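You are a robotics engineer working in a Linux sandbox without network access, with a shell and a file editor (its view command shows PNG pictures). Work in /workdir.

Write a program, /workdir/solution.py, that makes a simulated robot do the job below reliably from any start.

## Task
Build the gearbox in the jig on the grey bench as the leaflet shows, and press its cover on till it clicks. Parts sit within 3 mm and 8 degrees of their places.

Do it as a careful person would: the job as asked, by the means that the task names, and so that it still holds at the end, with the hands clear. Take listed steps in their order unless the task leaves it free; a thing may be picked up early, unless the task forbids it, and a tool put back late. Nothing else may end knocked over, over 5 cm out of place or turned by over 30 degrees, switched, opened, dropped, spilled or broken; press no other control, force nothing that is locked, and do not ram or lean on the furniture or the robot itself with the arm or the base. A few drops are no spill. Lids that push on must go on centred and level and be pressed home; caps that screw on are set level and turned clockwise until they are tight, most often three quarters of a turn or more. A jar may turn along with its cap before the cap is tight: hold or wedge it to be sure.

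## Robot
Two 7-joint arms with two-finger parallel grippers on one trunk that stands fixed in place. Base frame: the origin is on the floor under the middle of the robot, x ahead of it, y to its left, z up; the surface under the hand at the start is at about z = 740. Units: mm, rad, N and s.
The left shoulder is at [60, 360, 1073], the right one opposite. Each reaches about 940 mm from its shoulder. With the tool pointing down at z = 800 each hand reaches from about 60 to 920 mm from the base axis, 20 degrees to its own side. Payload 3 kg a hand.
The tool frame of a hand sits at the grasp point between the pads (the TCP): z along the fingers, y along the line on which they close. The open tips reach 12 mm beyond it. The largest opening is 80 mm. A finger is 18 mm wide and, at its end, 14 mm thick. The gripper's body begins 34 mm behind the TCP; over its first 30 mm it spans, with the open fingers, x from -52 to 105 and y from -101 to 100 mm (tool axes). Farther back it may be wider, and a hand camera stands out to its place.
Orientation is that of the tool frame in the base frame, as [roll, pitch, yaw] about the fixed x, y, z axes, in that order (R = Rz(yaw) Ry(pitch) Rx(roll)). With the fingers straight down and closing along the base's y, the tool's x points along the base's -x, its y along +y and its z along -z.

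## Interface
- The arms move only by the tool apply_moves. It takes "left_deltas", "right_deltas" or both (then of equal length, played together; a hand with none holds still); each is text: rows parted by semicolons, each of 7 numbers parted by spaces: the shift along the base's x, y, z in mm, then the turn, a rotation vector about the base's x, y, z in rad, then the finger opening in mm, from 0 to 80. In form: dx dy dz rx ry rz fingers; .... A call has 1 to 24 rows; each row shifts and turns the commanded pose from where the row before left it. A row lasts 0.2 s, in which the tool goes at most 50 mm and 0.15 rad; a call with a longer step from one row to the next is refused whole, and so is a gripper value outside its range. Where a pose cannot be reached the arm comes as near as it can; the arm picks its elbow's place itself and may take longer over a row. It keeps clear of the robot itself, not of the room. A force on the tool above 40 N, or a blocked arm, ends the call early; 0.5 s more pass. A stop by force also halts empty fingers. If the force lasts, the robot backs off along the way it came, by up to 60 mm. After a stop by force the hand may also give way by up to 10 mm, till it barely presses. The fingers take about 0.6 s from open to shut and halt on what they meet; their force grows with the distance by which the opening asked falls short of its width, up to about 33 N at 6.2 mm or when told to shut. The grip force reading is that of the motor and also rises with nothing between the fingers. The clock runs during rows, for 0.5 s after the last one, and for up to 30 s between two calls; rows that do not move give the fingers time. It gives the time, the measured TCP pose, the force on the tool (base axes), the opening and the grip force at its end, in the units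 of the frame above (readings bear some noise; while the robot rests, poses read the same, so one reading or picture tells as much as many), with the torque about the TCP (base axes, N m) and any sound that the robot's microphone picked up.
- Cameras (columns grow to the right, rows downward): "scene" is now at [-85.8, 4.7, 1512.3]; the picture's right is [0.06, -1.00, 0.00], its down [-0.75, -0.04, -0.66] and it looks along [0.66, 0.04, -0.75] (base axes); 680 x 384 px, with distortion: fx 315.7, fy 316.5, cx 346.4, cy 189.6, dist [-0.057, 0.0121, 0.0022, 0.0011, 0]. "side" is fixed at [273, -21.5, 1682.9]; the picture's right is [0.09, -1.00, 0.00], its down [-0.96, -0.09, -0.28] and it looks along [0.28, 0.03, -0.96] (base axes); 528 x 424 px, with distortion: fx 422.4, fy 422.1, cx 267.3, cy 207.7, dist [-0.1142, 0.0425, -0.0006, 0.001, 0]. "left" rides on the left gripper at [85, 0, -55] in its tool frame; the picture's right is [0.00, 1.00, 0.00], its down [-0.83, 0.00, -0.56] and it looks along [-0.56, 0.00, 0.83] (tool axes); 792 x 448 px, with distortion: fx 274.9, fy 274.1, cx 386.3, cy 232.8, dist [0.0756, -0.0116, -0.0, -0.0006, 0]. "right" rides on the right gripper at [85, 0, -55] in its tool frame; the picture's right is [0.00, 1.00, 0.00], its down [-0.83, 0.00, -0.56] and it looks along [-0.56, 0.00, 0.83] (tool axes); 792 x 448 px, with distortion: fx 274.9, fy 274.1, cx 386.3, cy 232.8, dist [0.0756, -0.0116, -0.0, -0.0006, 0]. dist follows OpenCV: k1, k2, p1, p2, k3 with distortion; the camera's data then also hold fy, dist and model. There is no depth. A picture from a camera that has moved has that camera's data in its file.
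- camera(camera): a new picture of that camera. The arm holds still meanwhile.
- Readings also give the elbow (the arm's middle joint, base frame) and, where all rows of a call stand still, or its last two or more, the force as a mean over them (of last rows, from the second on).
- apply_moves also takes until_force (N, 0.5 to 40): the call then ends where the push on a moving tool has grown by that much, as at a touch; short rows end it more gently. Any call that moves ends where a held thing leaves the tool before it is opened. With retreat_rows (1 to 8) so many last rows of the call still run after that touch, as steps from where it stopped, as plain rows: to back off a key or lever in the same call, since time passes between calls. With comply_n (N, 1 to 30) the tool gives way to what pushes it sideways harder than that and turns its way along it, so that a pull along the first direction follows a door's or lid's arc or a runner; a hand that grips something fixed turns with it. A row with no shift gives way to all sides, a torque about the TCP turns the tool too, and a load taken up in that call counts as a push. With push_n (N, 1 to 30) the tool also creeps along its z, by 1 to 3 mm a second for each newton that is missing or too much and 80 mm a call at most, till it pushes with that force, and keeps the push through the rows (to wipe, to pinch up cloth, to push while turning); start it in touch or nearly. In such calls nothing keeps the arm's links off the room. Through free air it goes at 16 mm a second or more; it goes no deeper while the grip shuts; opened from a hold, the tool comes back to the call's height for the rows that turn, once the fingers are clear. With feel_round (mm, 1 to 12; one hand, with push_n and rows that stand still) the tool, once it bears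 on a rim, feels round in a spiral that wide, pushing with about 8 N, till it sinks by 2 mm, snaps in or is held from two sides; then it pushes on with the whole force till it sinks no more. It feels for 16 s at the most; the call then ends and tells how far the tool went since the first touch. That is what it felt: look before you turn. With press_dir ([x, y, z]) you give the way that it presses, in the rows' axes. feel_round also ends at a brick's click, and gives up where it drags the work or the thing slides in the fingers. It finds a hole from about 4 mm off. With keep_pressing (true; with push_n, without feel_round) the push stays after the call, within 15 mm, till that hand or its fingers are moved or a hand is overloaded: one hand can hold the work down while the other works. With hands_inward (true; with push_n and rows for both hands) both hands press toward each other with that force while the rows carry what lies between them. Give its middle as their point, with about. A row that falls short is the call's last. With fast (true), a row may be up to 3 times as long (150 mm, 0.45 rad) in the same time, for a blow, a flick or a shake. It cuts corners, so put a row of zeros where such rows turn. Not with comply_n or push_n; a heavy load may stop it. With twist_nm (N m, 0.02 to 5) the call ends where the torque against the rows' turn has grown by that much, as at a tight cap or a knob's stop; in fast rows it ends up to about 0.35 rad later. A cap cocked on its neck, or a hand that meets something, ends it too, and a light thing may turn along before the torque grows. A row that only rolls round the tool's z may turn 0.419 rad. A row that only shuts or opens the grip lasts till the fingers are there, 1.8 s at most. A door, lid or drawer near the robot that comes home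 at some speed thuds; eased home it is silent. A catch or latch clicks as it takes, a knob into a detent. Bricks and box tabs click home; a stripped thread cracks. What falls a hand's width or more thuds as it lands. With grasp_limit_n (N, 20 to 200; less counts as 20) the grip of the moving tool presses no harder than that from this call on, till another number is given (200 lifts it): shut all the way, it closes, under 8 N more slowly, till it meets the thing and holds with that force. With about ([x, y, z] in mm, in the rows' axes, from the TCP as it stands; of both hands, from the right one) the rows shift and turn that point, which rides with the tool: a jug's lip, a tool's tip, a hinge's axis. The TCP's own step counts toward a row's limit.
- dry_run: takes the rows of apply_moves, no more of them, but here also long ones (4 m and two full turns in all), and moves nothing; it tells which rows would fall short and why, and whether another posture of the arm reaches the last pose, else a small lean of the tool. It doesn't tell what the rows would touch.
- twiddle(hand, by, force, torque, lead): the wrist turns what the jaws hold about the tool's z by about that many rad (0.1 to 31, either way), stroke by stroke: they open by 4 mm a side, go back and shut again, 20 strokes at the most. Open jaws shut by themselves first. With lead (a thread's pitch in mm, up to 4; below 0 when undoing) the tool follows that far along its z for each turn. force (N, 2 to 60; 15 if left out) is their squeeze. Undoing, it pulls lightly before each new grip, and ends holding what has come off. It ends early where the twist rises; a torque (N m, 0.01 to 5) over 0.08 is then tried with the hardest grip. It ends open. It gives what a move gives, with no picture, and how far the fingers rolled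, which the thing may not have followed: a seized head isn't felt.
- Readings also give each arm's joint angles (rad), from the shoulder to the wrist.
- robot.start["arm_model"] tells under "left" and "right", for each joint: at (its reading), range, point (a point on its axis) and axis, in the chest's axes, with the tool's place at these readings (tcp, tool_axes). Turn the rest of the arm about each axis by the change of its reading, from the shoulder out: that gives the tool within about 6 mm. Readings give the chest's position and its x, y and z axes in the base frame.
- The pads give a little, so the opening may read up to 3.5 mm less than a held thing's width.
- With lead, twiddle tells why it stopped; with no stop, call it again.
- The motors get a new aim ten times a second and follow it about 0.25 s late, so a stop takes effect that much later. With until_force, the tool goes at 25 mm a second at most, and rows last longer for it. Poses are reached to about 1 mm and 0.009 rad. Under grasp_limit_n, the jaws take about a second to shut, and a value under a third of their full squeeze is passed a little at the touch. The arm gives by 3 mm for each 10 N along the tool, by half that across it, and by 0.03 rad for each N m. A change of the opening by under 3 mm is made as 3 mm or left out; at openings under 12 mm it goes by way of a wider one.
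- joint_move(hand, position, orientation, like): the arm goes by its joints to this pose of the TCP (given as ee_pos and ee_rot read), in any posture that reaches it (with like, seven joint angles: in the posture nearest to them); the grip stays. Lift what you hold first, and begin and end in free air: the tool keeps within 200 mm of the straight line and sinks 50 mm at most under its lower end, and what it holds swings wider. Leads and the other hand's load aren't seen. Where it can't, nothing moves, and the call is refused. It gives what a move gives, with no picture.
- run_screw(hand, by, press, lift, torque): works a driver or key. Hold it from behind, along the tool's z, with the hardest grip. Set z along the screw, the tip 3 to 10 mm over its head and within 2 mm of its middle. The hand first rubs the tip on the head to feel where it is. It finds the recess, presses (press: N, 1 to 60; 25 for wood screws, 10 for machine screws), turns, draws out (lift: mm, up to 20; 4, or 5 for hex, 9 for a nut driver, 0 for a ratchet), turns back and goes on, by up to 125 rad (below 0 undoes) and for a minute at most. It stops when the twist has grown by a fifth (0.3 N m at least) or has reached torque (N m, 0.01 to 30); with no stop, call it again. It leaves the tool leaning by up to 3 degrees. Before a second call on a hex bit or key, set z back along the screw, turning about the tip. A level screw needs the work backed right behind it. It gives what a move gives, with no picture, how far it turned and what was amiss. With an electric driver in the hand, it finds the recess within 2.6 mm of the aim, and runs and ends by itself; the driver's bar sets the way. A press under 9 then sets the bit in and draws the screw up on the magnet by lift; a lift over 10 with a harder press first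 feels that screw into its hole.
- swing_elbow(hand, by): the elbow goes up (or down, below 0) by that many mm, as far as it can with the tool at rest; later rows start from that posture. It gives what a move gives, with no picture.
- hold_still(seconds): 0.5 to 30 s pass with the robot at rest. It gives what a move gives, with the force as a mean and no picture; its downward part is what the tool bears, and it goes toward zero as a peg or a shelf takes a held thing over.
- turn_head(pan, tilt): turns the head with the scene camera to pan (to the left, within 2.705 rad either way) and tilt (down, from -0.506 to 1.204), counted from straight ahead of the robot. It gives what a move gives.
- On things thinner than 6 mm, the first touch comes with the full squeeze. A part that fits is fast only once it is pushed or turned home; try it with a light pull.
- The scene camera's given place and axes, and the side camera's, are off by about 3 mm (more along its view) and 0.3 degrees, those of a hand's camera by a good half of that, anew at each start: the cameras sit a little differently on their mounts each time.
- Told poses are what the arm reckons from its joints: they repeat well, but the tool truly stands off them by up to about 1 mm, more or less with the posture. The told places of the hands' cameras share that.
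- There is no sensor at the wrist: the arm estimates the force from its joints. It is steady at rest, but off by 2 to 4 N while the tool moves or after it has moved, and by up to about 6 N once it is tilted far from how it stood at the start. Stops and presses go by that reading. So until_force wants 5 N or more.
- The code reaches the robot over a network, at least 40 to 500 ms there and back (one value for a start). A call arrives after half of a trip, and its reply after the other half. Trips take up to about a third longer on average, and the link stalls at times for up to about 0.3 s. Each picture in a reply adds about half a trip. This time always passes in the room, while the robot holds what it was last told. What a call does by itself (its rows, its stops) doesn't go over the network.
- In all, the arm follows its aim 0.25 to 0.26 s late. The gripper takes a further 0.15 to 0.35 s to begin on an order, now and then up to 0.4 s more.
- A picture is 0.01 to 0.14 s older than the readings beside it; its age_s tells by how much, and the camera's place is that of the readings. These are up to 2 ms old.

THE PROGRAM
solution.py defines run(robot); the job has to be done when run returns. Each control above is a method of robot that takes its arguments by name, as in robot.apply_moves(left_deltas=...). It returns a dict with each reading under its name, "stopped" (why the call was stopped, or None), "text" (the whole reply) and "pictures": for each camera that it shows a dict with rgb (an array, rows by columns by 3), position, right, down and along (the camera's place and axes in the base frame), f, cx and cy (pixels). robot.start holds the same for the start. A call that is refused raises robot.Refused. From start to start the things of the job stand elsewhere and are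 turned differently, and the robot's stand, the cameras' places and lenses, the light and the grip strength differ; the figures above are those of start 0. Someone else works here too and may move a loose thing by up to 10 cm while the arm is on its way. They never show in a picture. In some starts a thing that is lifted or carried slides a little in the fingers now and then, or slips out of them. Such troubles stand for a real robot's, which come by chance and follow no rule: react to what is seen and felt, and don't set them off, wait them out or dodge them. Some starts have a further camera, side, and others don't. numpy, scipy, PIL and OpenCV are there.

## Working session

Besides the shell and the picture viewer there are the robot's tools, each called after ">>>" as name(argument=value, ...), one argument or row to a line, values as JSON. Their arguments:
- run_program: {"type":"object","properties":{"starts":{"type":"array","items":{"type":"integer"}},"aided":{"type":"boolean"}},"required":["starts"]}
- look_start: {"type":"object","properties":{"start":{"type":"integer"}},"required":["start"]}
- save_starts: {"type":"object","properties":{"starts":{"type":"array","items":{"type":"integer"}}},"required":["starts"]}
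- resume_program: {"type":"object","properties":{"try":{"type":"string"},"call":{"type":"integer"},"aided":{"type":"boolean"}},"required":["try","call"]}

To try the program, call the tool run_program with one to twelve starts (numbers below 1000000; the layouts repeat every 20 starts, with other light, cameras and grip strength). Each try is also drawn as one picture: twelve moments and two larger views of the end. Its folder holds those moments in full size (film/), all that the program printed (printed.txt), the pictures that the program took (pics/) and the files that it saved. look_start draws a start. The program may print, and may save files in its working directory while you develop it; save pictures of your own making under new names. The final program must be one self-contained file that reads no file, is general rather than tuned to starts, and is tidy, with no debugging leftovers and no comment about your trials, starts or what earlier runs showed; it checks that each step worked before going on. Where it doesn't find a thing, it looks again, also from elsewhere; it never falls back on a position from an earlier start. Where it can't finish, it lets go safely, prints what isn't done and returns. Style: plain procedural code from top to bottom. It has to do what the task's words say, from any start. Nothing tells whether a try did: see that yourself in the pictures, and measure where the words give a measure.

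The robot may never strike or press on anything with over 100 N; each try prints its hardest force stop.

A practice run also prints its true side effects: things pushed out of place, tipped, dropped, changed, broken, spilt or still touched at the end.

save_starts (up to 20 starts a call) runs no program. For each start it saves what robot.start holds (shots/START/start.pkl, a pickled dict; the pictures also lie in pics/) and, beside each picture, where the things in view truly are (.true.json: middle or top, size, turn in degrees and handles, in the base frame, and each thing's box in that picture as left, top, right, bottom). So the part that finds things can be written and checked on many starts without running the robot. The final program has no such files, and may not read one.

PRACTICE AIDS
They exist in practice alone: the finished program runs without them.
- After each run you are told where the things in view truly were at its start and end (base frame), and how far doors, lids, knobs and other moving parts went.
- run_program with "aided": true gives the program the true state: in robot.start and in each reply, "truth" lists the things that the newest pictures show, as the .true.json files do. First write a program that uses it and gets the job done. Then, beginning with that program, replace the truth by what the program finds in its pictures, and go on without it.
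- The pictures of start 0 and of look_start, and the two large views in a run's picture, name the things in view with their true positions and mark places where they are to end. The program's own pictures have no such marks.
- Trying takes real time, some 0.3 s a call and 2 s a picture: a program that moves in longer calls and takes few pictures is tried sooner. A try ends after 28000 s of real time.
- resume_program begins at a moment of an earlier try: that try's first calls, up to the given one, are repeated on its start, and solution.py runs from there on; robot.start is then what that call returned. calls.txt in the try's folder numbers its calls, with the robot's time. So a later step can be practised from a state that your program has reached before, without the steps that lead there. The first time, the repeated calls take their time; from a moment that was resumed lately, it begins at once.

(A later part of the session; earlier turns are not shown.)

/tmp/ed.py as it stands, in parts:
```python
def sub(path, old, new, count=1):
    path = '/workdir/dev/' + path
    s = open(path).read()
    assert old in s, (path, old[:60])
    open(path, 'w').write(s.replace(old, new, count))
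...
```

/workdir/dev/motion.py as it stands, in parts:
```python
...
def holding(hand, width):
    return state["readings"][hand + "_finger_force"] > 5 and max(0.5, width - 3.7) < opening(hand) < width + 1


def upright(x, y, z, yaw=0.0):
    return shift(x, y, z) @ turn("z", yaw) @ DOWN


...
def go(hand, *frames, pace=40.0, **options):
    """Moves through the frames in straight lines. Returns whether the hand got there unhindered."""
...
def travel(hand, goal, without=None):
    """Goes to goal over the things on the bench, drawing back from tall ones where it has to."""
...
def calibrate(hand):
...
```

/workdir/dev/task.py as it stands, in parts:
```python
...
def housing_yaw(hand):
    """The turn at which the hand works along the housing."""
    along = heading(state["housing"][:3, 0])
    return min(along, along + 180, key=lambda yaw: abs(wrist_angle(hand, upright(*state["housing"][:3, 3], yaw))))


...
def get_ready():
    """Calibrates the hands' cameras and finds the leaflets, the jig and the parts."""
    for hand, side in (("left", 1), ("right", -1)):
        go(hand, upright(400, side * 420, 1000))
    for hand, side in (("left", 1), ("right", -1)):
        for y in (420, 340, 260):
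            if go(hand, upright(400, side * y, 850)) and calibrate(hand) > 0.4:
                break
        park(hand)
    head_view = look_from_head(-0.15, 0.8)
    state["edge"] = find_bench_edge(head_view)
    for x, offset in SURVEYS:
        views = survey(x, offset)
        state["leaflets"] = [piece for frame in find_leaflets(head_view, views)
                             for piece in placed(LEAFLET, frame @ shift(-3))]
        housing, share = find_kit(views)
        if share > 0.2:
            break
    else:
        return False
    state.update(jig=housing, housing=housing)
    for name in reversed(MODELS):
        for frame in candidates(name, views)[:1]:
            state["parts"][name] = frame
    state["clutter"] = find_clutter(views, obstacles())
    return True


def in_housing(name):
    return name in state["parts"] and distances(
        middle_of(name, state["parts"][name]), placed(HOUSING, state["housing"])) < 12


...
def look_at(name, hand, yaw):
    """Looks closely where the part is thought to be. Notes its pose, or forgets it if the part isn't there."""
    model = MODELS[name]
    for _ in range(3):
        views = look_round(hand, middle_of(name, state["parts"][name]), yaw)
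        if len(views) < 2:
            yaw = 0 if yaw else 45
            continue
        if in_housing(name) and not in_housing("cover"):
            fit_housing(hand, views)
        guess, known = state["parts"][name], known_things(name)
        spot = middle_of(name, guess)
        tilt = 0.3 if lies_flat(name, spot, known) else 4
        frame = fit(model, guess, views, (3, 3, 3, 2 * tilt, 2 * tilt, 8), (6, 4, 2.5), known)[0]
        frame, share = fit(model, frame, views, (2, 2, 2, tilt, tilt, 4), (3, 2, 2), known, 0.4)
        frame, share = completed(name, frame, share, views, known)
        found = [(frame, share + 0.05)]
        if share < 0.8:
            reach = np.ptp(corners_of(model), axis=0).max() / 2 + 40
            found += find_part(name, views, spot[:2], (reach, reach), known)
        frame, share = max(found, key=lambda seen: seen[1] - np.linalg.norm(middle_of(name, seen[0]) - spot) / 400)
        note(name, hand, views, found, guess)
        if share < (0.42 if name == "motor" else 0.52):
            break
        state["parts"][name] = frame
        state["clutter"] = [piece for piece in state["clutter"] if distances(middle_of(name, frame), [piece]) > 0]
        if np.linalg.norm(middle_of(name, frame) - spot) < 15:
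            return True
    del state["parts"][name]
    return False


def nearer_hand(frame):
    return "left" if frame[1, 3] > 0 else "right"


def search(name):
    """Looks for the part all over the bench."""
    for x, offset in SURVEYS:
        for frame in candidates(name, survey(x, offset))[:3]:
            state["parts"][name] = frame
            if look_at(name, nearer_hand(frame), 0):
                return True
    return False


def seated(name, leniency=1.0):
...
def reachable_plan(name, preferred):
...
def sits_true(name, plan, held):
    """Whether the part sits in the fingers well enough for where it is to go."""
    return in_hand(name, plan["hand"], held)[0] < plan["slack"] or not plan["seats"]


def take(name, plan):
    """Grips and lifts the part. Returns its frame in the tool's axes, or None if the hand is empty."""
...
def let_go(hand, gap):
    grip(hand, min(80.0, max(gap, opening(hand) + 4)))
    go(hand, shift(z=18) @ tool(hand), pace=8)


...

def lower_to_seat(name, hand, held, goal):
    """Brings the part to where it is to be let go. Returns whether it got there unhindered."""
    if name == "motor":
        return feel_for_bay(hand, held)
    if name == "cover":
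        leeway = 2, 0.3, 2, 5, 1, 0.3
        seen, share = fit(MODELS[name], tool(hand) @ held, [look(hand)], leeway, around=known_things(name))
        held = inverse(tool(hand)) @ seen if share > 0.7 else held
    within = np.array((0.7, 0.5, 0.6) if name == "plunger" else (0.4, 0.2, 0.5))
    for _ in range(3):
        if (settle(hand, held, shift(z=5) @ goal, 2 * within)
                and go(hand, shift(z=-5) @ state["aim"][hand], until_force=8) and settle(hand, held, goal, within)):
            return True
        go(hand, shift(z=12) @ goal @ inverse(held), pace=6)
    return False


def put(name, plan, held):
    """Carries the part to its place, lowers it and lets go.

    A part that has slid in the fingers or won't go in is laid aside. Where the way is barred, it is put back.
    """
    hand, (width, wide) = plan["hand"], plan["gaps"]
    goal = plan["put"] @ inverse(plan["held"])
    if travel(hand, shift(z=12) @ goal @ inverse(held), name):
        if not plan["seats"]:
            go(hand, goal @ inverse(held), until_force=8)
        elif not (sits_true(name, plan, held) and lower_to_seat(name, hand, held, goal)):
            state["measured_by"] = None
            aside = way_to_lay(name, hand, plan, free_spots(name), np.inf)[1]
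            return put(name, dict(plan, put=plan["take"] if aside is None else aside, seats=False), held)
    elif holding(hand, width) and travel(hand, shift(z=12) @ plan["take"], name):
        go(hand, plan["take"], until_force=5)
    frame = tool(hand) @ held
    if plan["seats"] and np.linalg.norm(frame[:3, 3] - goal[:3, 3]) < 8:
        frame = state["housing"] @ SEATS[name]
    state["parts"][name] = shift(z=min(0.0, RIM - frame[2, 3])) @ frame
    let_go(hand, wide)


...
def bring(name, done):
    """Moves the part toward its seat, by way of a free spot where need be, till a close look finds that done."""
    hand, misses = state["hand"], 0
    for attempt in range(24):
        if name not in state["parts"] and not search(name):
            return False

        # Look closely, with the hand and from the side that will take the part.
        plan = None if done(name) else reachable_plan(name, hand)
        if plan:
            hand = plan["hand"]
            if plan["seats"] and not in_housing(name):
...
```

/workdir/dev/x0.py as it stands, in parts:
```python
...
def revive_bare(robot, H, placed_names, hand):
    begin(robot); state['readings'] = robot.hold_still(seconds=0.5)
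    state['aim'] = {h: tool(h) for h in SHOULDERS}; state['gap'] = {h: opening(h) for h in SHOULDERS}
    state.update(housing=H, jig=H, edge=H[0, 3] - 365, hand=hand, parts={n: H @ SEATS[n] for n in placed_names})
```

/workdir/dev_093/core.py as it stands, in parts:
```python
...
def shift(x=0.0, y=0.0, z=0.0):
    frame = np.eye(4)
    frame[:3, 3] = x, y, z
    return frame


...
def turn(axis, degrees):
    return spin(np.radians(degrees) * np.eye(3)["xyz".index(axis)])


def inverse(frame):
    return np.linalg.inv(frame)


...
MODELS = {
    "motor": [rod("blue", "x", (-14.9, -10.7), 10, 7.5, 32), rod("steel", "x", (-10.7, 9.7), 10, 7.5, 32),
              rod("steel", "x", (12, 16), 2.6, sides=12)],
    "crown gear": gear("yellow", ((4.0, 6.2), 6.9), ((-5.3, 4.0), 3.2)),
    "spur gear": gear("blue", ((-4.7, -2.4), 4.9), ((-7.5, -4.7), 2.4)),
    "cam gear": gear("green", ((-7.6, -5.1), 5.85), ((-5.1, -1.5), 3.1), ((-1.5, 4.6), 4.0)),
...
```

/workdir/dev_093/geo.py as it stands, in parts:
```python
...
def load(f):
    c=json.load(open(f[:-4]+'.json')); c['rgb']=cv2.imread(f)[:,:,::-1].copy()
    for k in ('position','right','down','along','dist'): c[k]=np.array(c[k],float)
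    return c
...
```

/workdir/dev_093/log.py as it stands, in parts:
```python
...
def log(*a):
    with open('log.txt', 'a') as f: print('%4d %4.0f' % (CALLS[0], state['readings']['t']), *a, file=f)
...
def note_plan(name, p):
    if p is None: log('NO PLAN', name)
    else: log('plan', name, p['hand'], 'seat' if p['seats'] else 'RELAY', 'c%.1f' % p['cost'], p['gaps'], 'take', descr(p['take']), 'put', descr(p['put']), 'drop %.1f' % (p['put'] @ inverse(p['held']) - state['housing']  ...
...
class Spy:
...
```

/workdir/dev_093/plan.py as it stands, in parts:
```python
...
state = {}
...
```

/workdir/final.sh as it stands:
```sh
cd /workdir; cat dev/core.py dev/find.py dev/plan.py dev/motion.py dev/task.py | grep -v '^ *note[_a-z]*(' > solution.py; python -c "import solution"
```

```bash
cd /workdir; cp final_093.py solution.py; for s in 183 186; do echo == $s; grep -E "!!|\.\. |plan|PLAN" runs/098_start$s/log.txt | grep -v "changed by as much" | cut -c1-220; done
```

```text
== 183
   7   10 .. calibrate ['left'] 0.9702381
  13   17 .. calibrate ['right'] 0.96428573
  59   98 plan motor right seat c0.0 (20, 26) take [610.6 -65.7 757.1] y113 p0 r0 put [715.2 -80.1 773. ] y89 p0 r0 drop 6.2
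  98  155 plan crown gear right RELAY c17.1 (13.8, 19.8) take [ 652.5 -195.9  756.6] y36 p10 r0 put [ 603.2 -120.   757.1] y179 p-12 r0 drop -10.8
 138  205 plan crown gear right seat c0.3 (2.2, 8.2) take [ 591.7 -122.1  761.8] y93 p0 r-22 put [ 720.4 -104.4  778.1] y89 p0 r0 drop 4.0
 198  271 plan spur gear right seat c8.2 (2.3, 8.3) take [671.3  93.1 774.6] y89 p0 r-1 put [ 711.8 -115.7  777.4] y89 p0 r0 drop 4.5
 254  333 plan cam gear right RELAY c17.4 (11.7, 17.7) take [668.9  13.3 770. ] y0 p0 r0 put [ 589.7 -120.   756.3] y0 p0 r0 drop -11.4
 284  370 plan cam gear right seat c1.1 (12.2, 24.5) take [ 597.7 -122.9  758.1] y91 p0 r10 put [ 713.4 -121.4  775.6] y89 p0 r0 drop 4.0
 335  426 plan plunger right seat c3.2 (7.5, 13.5) take [ 675.1 -257.6  768.4] y90 p0 r0 put [ 714.6 -154.4  773.4] y89 p0 r0 drop 7.5
 397  496 plan lever right seat c1.5 (6.4, 12.4) take [ 700.9 -255.1  760.7] y52 p-6 r-1 put [ 720.  -134.7  773.7] y89 p0 r0 drop 4.5
 476  620 plan cover right seat c0.0 (24, 30) take [ 774.9 -321.1  766.1] y88 p0 r1 put [ 715.1 -117.3  780.7] y89 p0 r0 drop 4.8
 513  665 !! apply_moves {'push_n': 25} None snap
== 186
   7   10 .. calibrate ['left'] 0.9583333
  13   18 .. calibrate ['right'] 0.97619045
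  47   86 plan motor right RELAY c16.4 (20, 26) take [503.6 158.4 757.6] y102 p0 r0 put [496.6 -21.5 758. ] y-30 p0 r0 drop -9.1
  64  111 !! apply_moves {} stopped in row 23 (right hand): the held thing left the tool; the commanded pose is now the measured one None
  64  116 .. travel ['right', 'motor'] False
  90  152 plan motor right RELAY c78.5 (20, 26) take [509.   17.9 757.6] y-20 p29 r0 put [299.2 -20.  759. ] y0 p-60 r0 drop -1.3
 106  185 !! apply_moves {'until_force': 8} stopped in row 1 (right hand): the arm was blocked (arm near the robot's body); the commanded pose is now the measured one None
 110  196 .. travel ['right'] False
 129  225 plan motor left seat c0.0 (20, 26) take [287.4 -19.6 757.6] y179 p0 r0 put [615.6  19.3 772.9] y-90 p0 r0 drop 6.2
 145  250 plan motor left seat c0.0 (20, 26) take [287.3 -19.6 757.7] y-179 p0 r0 put [615.2  19.7 773.4] y-90 p0 r0 drop 6.2
 162  275 !! apply_moves {} stopped in row 6 (left hand): the held thing left the tool; the commanded pose is now the measured one None
 162  276 .. travel ['left', 'motor'] False
 182  300 plan motor left RELAY c71.6 (20, 26) take [319.7 -50.  757. ] y10 p-35 r0 put [494.  -28.3 766.4] y-90 p49 r0 drop -1.2
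 195  327 !! apply_moves {} stopped in row 3 (left hand): the held thing left the tool; the commanded pose is now the measured one None
 195  328 .. travel ['left', 'motor'] False
 215  355 plan motor left seat c0.1 (20, 26) take [334.7 -12.4 757.8] y147 p0 r0 put [615.2  19.7 773.4] y-90 p0 r0 drop 6.2
 256  414 plan crown gear left RELAY c17.1 (13.8, 19.8) take [732.  120.7 757. ] y-41 p3 r0 put [512.2 -20.  756.8] y-179 p-18 r0 drop -11.1
 288  459 plan crown gear left seat c0.3 (2.2, 8.2) take [500.6 -20.9 762.1] y-89 p0 r21 put [620.2  -4.3 778.4] y-89 p0 r0 drop 4.0
 332  514 plan spur gear left seat c6.6 (2.3, 8.3) take [571.2 192.4 775.4] y-89 p0 r1 put [611.7 -15.5 777.9] y-89 p0 r0 drop 5.0
 373  567 plan cam gear left RELAY c17.5 (11.7, 17.7) take [568.8 113.  770.3] y0 p-1 r0 put [497.7 -20.  756.3] y0 p0 r0 drop -11.9
 404  607 plan cam gear left seat c0.1 (12.2, 24.5) take [505.9 -21.6 758.4] y-90 p0 r-9 put [613.4 -21.5 775.5] y-89 p0 r0 drop 4.0
 459  677 plan plunger left seat c1.6 (7.5, 13.5) take [ 575.1 -157.8  768.9] y-90 p-1 r0 put [615.3 -53.9 773.4] y-89 p0 r0 drop 7.5
 492  724 .. look_at ['lever', 'left'] False
 524  804 .. search ['lever'] True
 534  815 plan lever right RELAY c74.4 (13, 19) take [695.5 -87.6 753.5] y1 p-2 r2 put [491.1 -13.  753.7] y90 p0 r0 drop -13.5
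 560  857 plan lever right RELAY c52.4 (28.6, 34.6) take [499.  -24.5 755.5] y25 p44 r0 put [296.9 -24.8 756.1] y-4 p-42 r0 drop -3.0
 572  876 !! apply_moves {} stopped in row 22 (right hand): the held thing left the tool; the commanded pose is now the measured one None
 572  882 .. travel ['right', 'lever'] False
 596  925 NO PLAN lever
 604  949 .. nudge ['lever'] True
 613  963 plan lever right RELAY c52.1 (28.6, 34.6) take [308.4 -33.9 755.3] y-147 p46 r0 put [296.8 -24.6 756. ] y-5 p-42 r0 drop -3.7
 646 1034 plan lever right seat c1.3 (6.4, 12.4) take [307.9 -27.5 759.6] y87 p-22 r0 put [620.8 -34.6 773.6] y90 p0 r0 drop 4.0
 661 1053 !! apply_moves {} stopped in row 11 (right hand): the held thing left the tool; the commanded pose is now the measured one None
 661 1056 .. travel ['right', 'lever'] False
 679 1087 plan lever right RELAY c39.8 (28.6, 32.1) take [577.  -45.3 763.1] y154 p-16 r-17 put [481.8 -25.9 756.1] y-179 p24 r0 drop -8.1
 694 1111 .. take ['lever'] None
 705 1129 .. look_at ['lever', 'right'] False
 735 1200 .. search ['lever'] True
 741 1210 NO PLAN lever
 746 1223 .. nudge ['lever'] True
 756 1235 plan lever right RELAY c60.8 (28.6, 34.6) take [ 628.9 -138.7  755.5] y20 p38 r0 put [296.9 -14.9 756.2] y3 p-42 r0 drop -3.6
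 765 1262 !! apply_moves {} stopped in row 7 (right hand): the held thing left the tool; the commanded pose is now the measured one None
 765 1264 .. travel ['right', 'lever'] False
 783 1313 NO PLAN lever
 788 1328 .. nudge ['lever'] True
 798 1339 plan lever right RELAY c98.0 (28.6, 32.1) take [ 625.4 -165.1  754.8] y61 p0 r4 put [503.9 -21.9 755.4] y25 p0 r0 drop -14.4
 809 1367 .. take ['lever'] None
 821 1379 plan lever right RELAY c59.8 (28.6, 34.6) take [ 623.1 -172.8  757.5] y58 p44 r4 put [294.6 -25.9 756. ] y0 p-42 r0 drop -4.1
 826 1394 .. nudge ['lever'] True
 838 1406 plan lever right RELAY c68.3 (13, 19) take [ 615.1 -155.3  754.1] y156 p0 r1 put [491.1 -21.9 754.2] y90 p5 r0 drop -14.4
 865 1452 !! apply_moves {} stopped in row 8 (right hand): the held thing left the tool; the commanded pose is now the measured one None
 865 1455 .. travel ['right', 'lever'] False
 869 1458 .. in_reach ['right'] False
 872 1476 .. in_reach ['left'] False
 874 1476 .. in_reach ['right'] False
 876 1476 .. in_reach ['right'] False
 878 1476 .. in_reach ['right'] False
 880 1476 .. in_reach ['right'] False
 896 1550 plan lever left RELAY c73.3 (13, 16.5) take [557.2 -93.4 753.7] y-49 p0 r-2 put [491.1 -12.  753.8] y-89 p-6 r0 drop -13.7
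 925 1597 plan lever left RELAY c52.6 (28.6, 34.6) take [498.4 -25.  755.4] y24 p45 r0 put [296.9 -24.8 756.1] y-4 p-42 r0 drop -3.8
 960 1651 plan lever left seat c1.4 (6.4, 12.4) take [307.8 -27.6 759.4] y-90 p25 r0 put [620.5 -34.4 773.2] y-89 p0 r0 drop 4.0
1068 1810 plan cover right RELAY c19.0 (72.1, 78.1) take [ 719.8 -140.6  754.3] y1 p0 r0 put [404.8  -1.3 754. ] y0 p0 r0 drop -19.9
1114 1868 plan cover right seat c0.0 (24, 30) take [424.5 -16.4 756. ] y90 p0 r0 put [615.5 -17.3 780.9] y90 p0 r0 drop 4.8
1162 1929 !! apply_moves {'push_n': 25} None snap
```

```bash
cd /workdir; cat > /tmp/w.py <<'E'
import sys,glob,json,numpy as np
run=sys.argv[1]
fs=sorted(f for f in glob.glob(f'/workdir/runs/{run}/pics/*.json') if not f.split('/')[-1].startswith('000'))
calls=[l.split() for l in open(f'/workdir/runs/{run}/calls.txt')]
cams=[int(l[0]) for l in calls if l[-1]=='camera']; last=0; out=[]
for f,c in zip(fs,cams):
    j=json.load(open(f)); p=np.array(j['position']); r,d,a=(np.array(j[k]) for k in ('right','down','along'))
    tcp=p+101.2*d*0+(-85)*(-0.83*d-0.56*a)+55*(-0.56*d+0.83*a)
    if c-last>4 or tcp[2]<790: out.append('%s>%d+%d%s%s'%(f.split('/')[-1][:3],c,c-last,f.split('_')[-1][0],tuple(int(v) for v in tcp)))
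    last=c
print(' '.join(out).replace(', ',','))
E
python3 /tmp/w.py 093_start183; python3 /tmp/w.py 093_start186; python3 - <<'E'
import json,glob
print(json.load(open(sorted(glob.glob('/workdir/runs/093_start183/pics/*.json'))[10])).keys())
E
```

```text
006>5+5l(399,420,849) 056>47+2r(607,-97,787) 058>49+2r(532,-125,787) 060>51+2r(548,-50,787) 066>56+5r(569,-107,773) 072>61+5r(568,-107,757) 076>64+3r(716,-79,785) 089>75+11r(757,-82,792) 099>83+4r(678,-226,787) 101>85+2r(634,-160,787) 104>87+2r(710,-156,787) 109>92+5r(654,-194,772) 124>105+13r(653,-196,757) 135>115+10r(756,-101,792) 149>127+2r(622,-227,787) 151>129+2r(661,-158,787) 153>131+2r(698,-225,787) 159>136+5r(635,-189,781) 172>148+12r(661,-157,787) 174>150+2r(621,-228,786) 177>152+2r(583,-162,787) 184>158+6r(637,-191,770) 205>178+20r(641,-190,755) 216>188+10r(641,-118,794) 223>194+2r(636,-114,786) 225>196+2r(572,-160,787) 227>198+2r(567,-84,786) 232>203+5r(600,-131,776) 241>211+8r(602,-137,762) 244>214+3r(720,-103,789) 256>225+11r(755,-101,792) 280>248+5r(672,94,790) 297>264+16r(672,93,774) 300>267+3r(712,-113,787) 316>282+15r(756,-110,794) 334>299+5r(669,13,786) 342>307+8r(670,13,770) 354>318+11r(756,-119,793) 360>324+2r(637,-121,787) 362>326+2r(557,-121,788) 365>328+2r(597,-56,788) 370>333+5r(599,-121,774) 376>339+6r(638,-116,786) 378>341+2r(559,-123,787) 380>343+2r(594,-55,786) 382>345+2r(665,-65,786) 384>347+2r(585,-71,786) 387>349+2r(620,-2,786) 392>354+5r(629,-68,773) 405>367+13r(662,-55,786) 407>369+2r(587,-82,786) 409>371+2r(603,-7,786) 412>373+2r(645,-22,786) 414>375+2r(570,-49,786) 416>377+2r(585,24,786) 421>382+5r(606,-37,773) 432>393+11r(606,-36,758) 436>396+3r(715,-120,787) 469>428+32r(757,-118,792) 477>436+4r(756,-155,788) 479>438+2r(675,-155,788) 481>440+2r(716,-90,788) 493>451+5r(672,-256,782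) 503>461+10r(674,-256,767) 506>464+3r(716,-152,784) 515>473+9r(757,-155,788) 517>475+2r(676,-154,789) 520>477+2r(717,-90,788) 530>487+2r(732,-281,786) 532>489+2r(670,-230,786) 534>491+2r(743,-205,786) 539>496+5r(701,-255,776) 547>504+8r(702,-255,760) 551>507+3r(721,-133,783) 566>522+15r(762,-136,791) 597>552+2r(754,-155,789) 599>554+2r(674,-154,789) 601>556+2r(715,-90,789) 618>572+2r(815,-324,789) 620>574+2r(735,-322,789) 622>576+2r(776,-283,789) 627>581+5r(774,-320,780) 642>596+15r(775,-320,764) 660>613+13r(756,-118,800)
006>5+5l(400,421,849) 048>41+4r(545,163,787) 051>43+2r(466,145,787) 053>45+2r(493,217,787) 060>50+5r(504,156,774) 072>60+10r(503,157,758) 087>72+12r(656,16,791) 094>78+2r(515,13,787) 097>80+2r(474,-55,787) 099>82+2r(438,11,787) 177>151+2r(415,-60,786) 179>153+2r(415,19,786) 181>155+2r(480,-21,786) 187>160+5r(434,14,786) 189>162+2r(394,-55,786) 191>164+2r(358,11,786) 197>169+5r(411,-18,772) 206>178+9r(411,-19,757) 210>181+3r(616,19,785) 242>211+30r(656,16,792) 252>220+5l(730,79,787) 254>222+2l(742,158,786) 256>224+2l(750,116,786) 261>229+5l(731,121,772) 269>236+7l(731,121,757) 282>248+12l(575,-2,792) 288>254+2l(463,-19,786) 290>256+2l(543,-18,786) 292>258+2l(503,-84,786) 298>263+5l(492,-22,776) 307>272+9l(498,-21,761) 310>275+3l(619,-3,789) 324>288+13l(575,-1,793) 348>311+5l(569,192,790) 358>320+9l(571,193,775) 361>323+3l(611,-14,789) 377>338+15l(574,-10,793) 394>355+5l(566,113,786) 409>369+14l(568,113,770) 420>380+11l(575,-18,793) 427>386+2l(465,-19,787) 429>388+2l(545,-19,787) 431>390+2l(505,-84,787) 436>395+5l(509,-21,774) 450>408+13l(506,-21,758) 453>411+3l(614,-20,787) 465>423+12l(576,-18,793) 473>431+4l(575,-54,789) 476>433+2l(655,-54,789) 478>435+2l(614,-119,789) 489>446+5l(576,-155,784) 511>467+21l(575,-157,768) 514>470+3l(615,-52,785) 526>482+12l(575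,-53,789) 528>484+2l(655,-54,789) 530>486+2l(614,-119,789) 535>490+4l(645,8,787) 537>492+2l(687,-59,787) 539>494+2l(611,-60,787) 544>499+5l(669,-18,770) 550>505+6l(668,-18,753) 566>520+15l(527,-61,794) 572>526+2l(564,-61,787) 574>528+2l(538,14,787) 577>530+2l(613,-3,786) 583>536+6l(554,-14,769) 589>542+6l(553,-12,754) 601>553+11l(510,-58,787) 603>555+2l(476,14,787) 605>557+2l(552,5,787) 610>562+5l(508,-17,766) 626>578+16l(498,-23,755) 638>589+11l(359,17,793) 644>595+2l(380,31,787) 646>597+2l(385,-48,788) 648>599+2l(318,-12,788) 661>611+12l(374,4,767) 688>637+26l(381,-2,755) 701>650+13l(581,-31,791) 707>656+2l(270,-23,786) 709>658+2l(349,-21,786) 711>660+2l(312,-87,786) 716>665+5l(310,-32,773) 727>675+10l(310,-26,759) 730>678+3l(620,-33,786) 744>692+14l(580,-36,792) 791>737+5r(741,-200,787) 793>739+2r(737,-120,787) 795>741+2r(755,-160,787) 800>746+5r(758,-141,771) 813>759+13r(757,-140,755) 822>768+9r(656,-21,795) 828>774+2r(465,-22,787) 830>776+2r(385,-22,787) 832>778+2r(425,42,787) 838>783+5r(424,-17,771) 866>811+28r(424,-16,756) 901>845+30r(655,-21,800)
dict_keys(['position', 'right', 'down', 'along', 'f', 'cx', 'cy', 'fy', 'dist', 'model', 'age_s'])
```

```bash
cd /tmp; cat > /tmp/p.py <<'E'
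from ed import *
sub('task.py','''    """Looks closely where the part is thought to be. Notes its pose, or forgets it if the part isn't there."""
    model = MODELS[name]
    for _ in range(3):
''','''    """Looks closely where the part is thought to be. Notes its pose, or forgets it if the part isn't there.

    The housing's walls may hide a part, so one that is missed there is also looked for from both ends of the housing.
    """
    model = MODELS[name]
    other_yaws = [housing_yaw(hand) + flip for flip in (180, 0) if in_housing(name) and name != "cover"]
    for _ in range(3 + len(other_yaws)):
''')
sub('task.py','''        if share < (0.42 if name == "motor" else 0.52):
            break
''','''        if share < (0.42 if name == "motor" else 0.52):
            if not other_yaws:
                break
            yaw = other_yaws.pop()
            continue
''')
sub('task.py','''    """Looks for the part all over the bench."""
''','''    """Looks for the part all over the bench, and at last in the housing."""
''')
sub('task.py','''            if look_at(name, nearer_hand(frame), 0):
                return True
    return False
''','''            if look_at(name, nearer_hand(frame), 0):
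                return True
    state["parts"][name] = state["housing"]
    return name != "cover" and look_at(name, nearer_hand(state["housing"]), 0)
''')
sub('task.py','''def lower_to_seat(name, hand, held, goal):
    """Brings the part to where it is to be let go. Returns whether it got there unhindered."""
''','''def lower_to_seat(name, plan, held, goal):
    """Brings the part to where it is to be let go. Returns whether it got there unhindered."""
    hand = plan["hand"]
''')
sub('task.py','''            return True
        go(hand, shift(z=12) @ goal @ inverse(held), pace=6)
''','''            return True
        if not holding(hand, plan["width"]):
            break
        go(hand, shift(z=12) @ goal @ inverse(held), pace=6)
''')
sub('task.py','''        elif not (sits_true(name, plan, held) and lower_to_seat(name, hand, held, goal)):
''','''        elif not (sits_true(name, plan, held) and lower_to_seat(name, plan, held, goal)) and holding(hand, width):
''')
sub('task.py','for attempt in range(24):','for attempt in range(30):')
E
python3 /tmp/p.py; cd /workdir; cat > dev/x.py <<'E'
def run(robot):
    H = shift(615, -119.5, 760) @ turn('z', -90); hand = 'right'; name = 'spur gear'
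    revive_bare(Spy(robot), H, ['motor', 'crown gear', 'spur gear'], hand)
    let_go(hand, 8.3)
    travel(hand, upright(400, -420, 850)); calibrate(hand)
    for n in range(3):
        if not look_at(name, hand, 0 if n else housing_yaw(hand)): return
        plan = reachable_plan(name, hand); note_plan(name, plan)
        if plan is None or plan['hand'] != hand: break
        state["doubts"].append((hand, plan["take"], 1.5)); plan['slack'] = 1
        held = take(name, plan)
        if held is not None:
            put(name, plan, held); return
    global SURVEYS
    SURVEYS = (); del state['parts'][name]
    log(search(name), search('lever'), search('plunger'), search('cam gear'))
E
sh build.sh dev/x0.py dev/x.py
```

```text
(no output)
```

>>> resume_program(
  try="093_start177",
  call=298,
  aided=true,
)

```text
start 177: the program ran to its end; ended at 697 s after 97 calls; force stops 0; side effects: none; picture: runs/099_start177/film.png
truly, at the start (base frame, mm): pinion motor middle [460.0, -89.0, 748.0], turned 70.0 degrees; yellow crown gear middle [686.0, -49.0, 745.0], turned 88.0 degrees; blue spur gear middle [575.0, 97.0, 760.0], turned -90.0 degrees; green cam gear middle [575.0, 13.0, 760.0], turned -90.0 degrees; white plunger middle [575.0, -260.0, 757.0], turned 90.0 degrees; black lever middle [484.0, -227.0, 747.0], turned 48.0 degrees; labelled cover middle [724.0, -291.0, 744.0], turned -102.0 degrees; pond disc middle [600.0, -505.0, 754.0], turned -90.0 degrees; open housing middle [615.0, -120.0, 754.0], turned -90.0 degrees; orange fish middle [730.0, -460.0, 759.0], turned -140.0 degrees; orange fish middle [730.0, -504.0, 759.0], turned -90.0 degrees; orange fish middle [730.0, -548.0, 759.0], turned -40.0 degrees
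truly, at the end (base frame, mm): pinion motor middle [615.0, -82.0, 757.0], turned -91.0 degrees; yellow crown gear middle [615.0, -102.0, 758.0], turned -90.0 degrees; blue spur gear middle [613.0, -119.0, 756.0], turned -116.0 degrees; green cam gear middle [575.0, 13.0, 760.0], turned -90.0 degrees; white plunger middle [575.0, -260.0, 757.0], turned 90.0 degrees; black lever middle [484.0, -227.0, 747.0], turned 48.0 degrees; labelled cover middle [724.0, -291.0, 744.0], turned -102.0 degrees; open housing middle [615.0, -120.0, 754.0], turned -90.0 degrees; gearbox leaflet middle [884.0, -180.0, 873.0], turned -85.0 degrees; orange fish middle [730.0, -460.0, 759.0], turned -140.0 degrees; pond disc middle [600.0, -505.0, 754.0], turned -90.0 degrees; orange fish middle [730.0, -504.0, 759.0], turned -90.0 degrees; orange fish middle [730.0, -548.0, 759.0], turned -40.0 degrees; purple fish middle [730.0, -592.0, 759.0], turned -115.0 degrees
```

```bash
cd /workdir; cp final_093.py solution.py; cut -c1-200 runs/099_start177/log.txt
```

```text
   8  524 .. calibrate ['right'] 0.9401248
  14  535 look spur gear right ['0.16', '0.80'] SEAT [ 13.8   0.1  -2.5  34.9  -4.  -12.4] T[0.2 0.5 1.3] y141 t103 H [ 614.7 -119.7  759.4]
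  16  535 plan spur gear right RELAY c48.8 (1.5, 7.5) take [ 627.1 -127.2  773.9] y-12 p-15 r0 put [ 521.3 -120.   755.3] y0 p19 r0 drop -10.4
  19  547    hand [-0.3  0.5 -1.2] [-0.   0.   0.1] 0.98 gap 6.5 T[0.2 0.5 1.3] y141 t103 Hagain [ 0.1  0.1 -0. ] 0.97
  26  559 .. take ['spur gear'] None
  34  570 look spur gear right ['0.23', '0.72'] SEAT [   8.6   -2.8   -2.9    0.1  -33.4 -176.9] T[1.  0.7 1.8] y-116 t126 H [ 614.8 -120.2  759.3]
  34  570 NO PLAN spur gear
  40  583 look spur gear right ['0.82', '0.79'] SEAT [  8.4   4.1  -5.4 -20.8  -0.6   3. ] T[-6.   0.5  4.4] y-116 t126 H [ 614.9 -120.1  759.2]
  40  583 .. search ['spur gear'] True
  46  594 look lever right ['0.05'] SEAT [-13.1  -4.5  -3.1  12.3 -15.2  -0.1] T[-131.3 -102.2   -7. ] y48 t25 H [ 614.6 -120.2  759.4]
  52  606 look lever right ['0.05'] SEAT [-12.1  -4.8   5.2  -1.3  10.   -1.2] T[-130.7 -101.4  -13.5] y48 t25 H [ 614.4 -120.2  759.9]
  59  621 look lever right ['0.05'] at [ 614.  -118.7  760.8] moved [-1.3 -0.4  1.  20.  -8.6  2.1] T[-130.3 -103.2  -13.8] y48 t25 H [ 614.4 -120.   759.7]
  59  621 .. look_at ['lever', 'right', 0] False
  59  621 .. search ['lever'] False
  65  632 look plunger right ['0.29'] at [ 614.9 -119.7  752.5] moved [ -0.4   0.1  -6.7 -27.5   1.3 168.4] T[ -39.9 -140.2    4.4] y90 t0 H [ 614.8 -120.1  759.2]
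  71  644 look plunger right ['0.28'] at [ 613.8 -120.2  756.2] moved [ 0.1 -0.6 -3.2  0.2  8.1 -3.5] T[ -38.8 -139.9    0.8] y90 t0 H [ 614.5 -120.1  759.5]
  78  659 look plunger right ['0.29'] at [ 615.4 -119.4  751.8] moved [ -0.7   1.   -7.8  -4.  -25.6 -13.4] T[ -40.4 -140.6    5.2] y90 t0 H [ 614.4 -120.1  759.6]
  78  659 .. look_at ['plunger', 'right', 0] False
  78  659 .. search ['plunger'] False
  84  670 look cam gear right ['0.23'] SEAT [ 0.4 -1.8  4.4 10.8 -0.1  1.1] T[-37.6 132.9  -1.9] y-90 t0 H [ 614.4 -120.1  759.7]
  90  681 look cam gear right ['0.27'] SEAT [ 0.  -1.3 -3.8  5.  -0.5 -6.7] T[-38.2 132.7   6.4] y-90 t0 H [ 614.5 -120.2  759.5]
  97  696 look cam gear right ['0.21'] SEAT [-0.1 -1.4  2.  -1.  -0.3  7.6] T[-38.2 132.6   0.8] y-90 t0 H [ 614.6 -120.1  759.4]
  97  696 .. look_at ['cam gear', 'right', 0] False
  97  696 .. search ['cam gear'] False
  97  696 True False False False
```

```bash
cd /workdir; sh final.sh; wc -l solution.py; awk 'length>120' solution.py | wc -l; diff final_093.py solution.py; rm -rf dev_100; cp -r dev dev_100; cp solution.py final_100.py
```

```text
1598 solution.py
0
1256c1256,1259
<     """Looks closely where the part is thought to be. Notes its pose, or forgets it if the part isn't there."""
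---
>     """Looks closely where the part is thought to be. Notes its pose, or forgets it if the part isn't there.
> 
>     The housing's walls may hide a part, so one that is missed there is also looked for from both ends of the housing.
>     """
1258c1261,1262
<     for _ in range(3):
---
>     other_yaws = [housing_yaw(hand) + flip for flip in (180, 0) if in_housing(name) and name != "cover"]
>     for _ in range(3 + len(other_yaws)):
1277c1281,1284
<             break
---
>             if not other_yaws:
>                 break
>             yaw = other_yaws.pop()
>             continue
1291c1298
<     """Looks for the part all over the bench."""
---
>     """Looks for the part all over the bench, and at last in the housing."""
1297c1304,1305
<     return False
---
>     state["parts"][name] = state["housing"]
>     return name != "cover" and look_at(name, nearer_hand(state["housing"]), 0)
1391c1399
< def lower_to_seat(name, hand, held, goal):
---
> def lower_to_seat(name, plan, held, goal):
1392a1401
>     hand = plan["hand"]
1403a1413,1414
>         if not holding(hand, plan["width"]):
>             break
1418c1429
<         elif not (sits_true(name, plan, held) and lower_to_seat(name, hand, held, goal)):
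---
>         elif not (sits_true(name, plan, held) and lower_to_seat(name, plan, held, goal)) and holding(hand, width):
1465c1476
<     for attempt in range(24):
---
>     for attempt in range(30):
```

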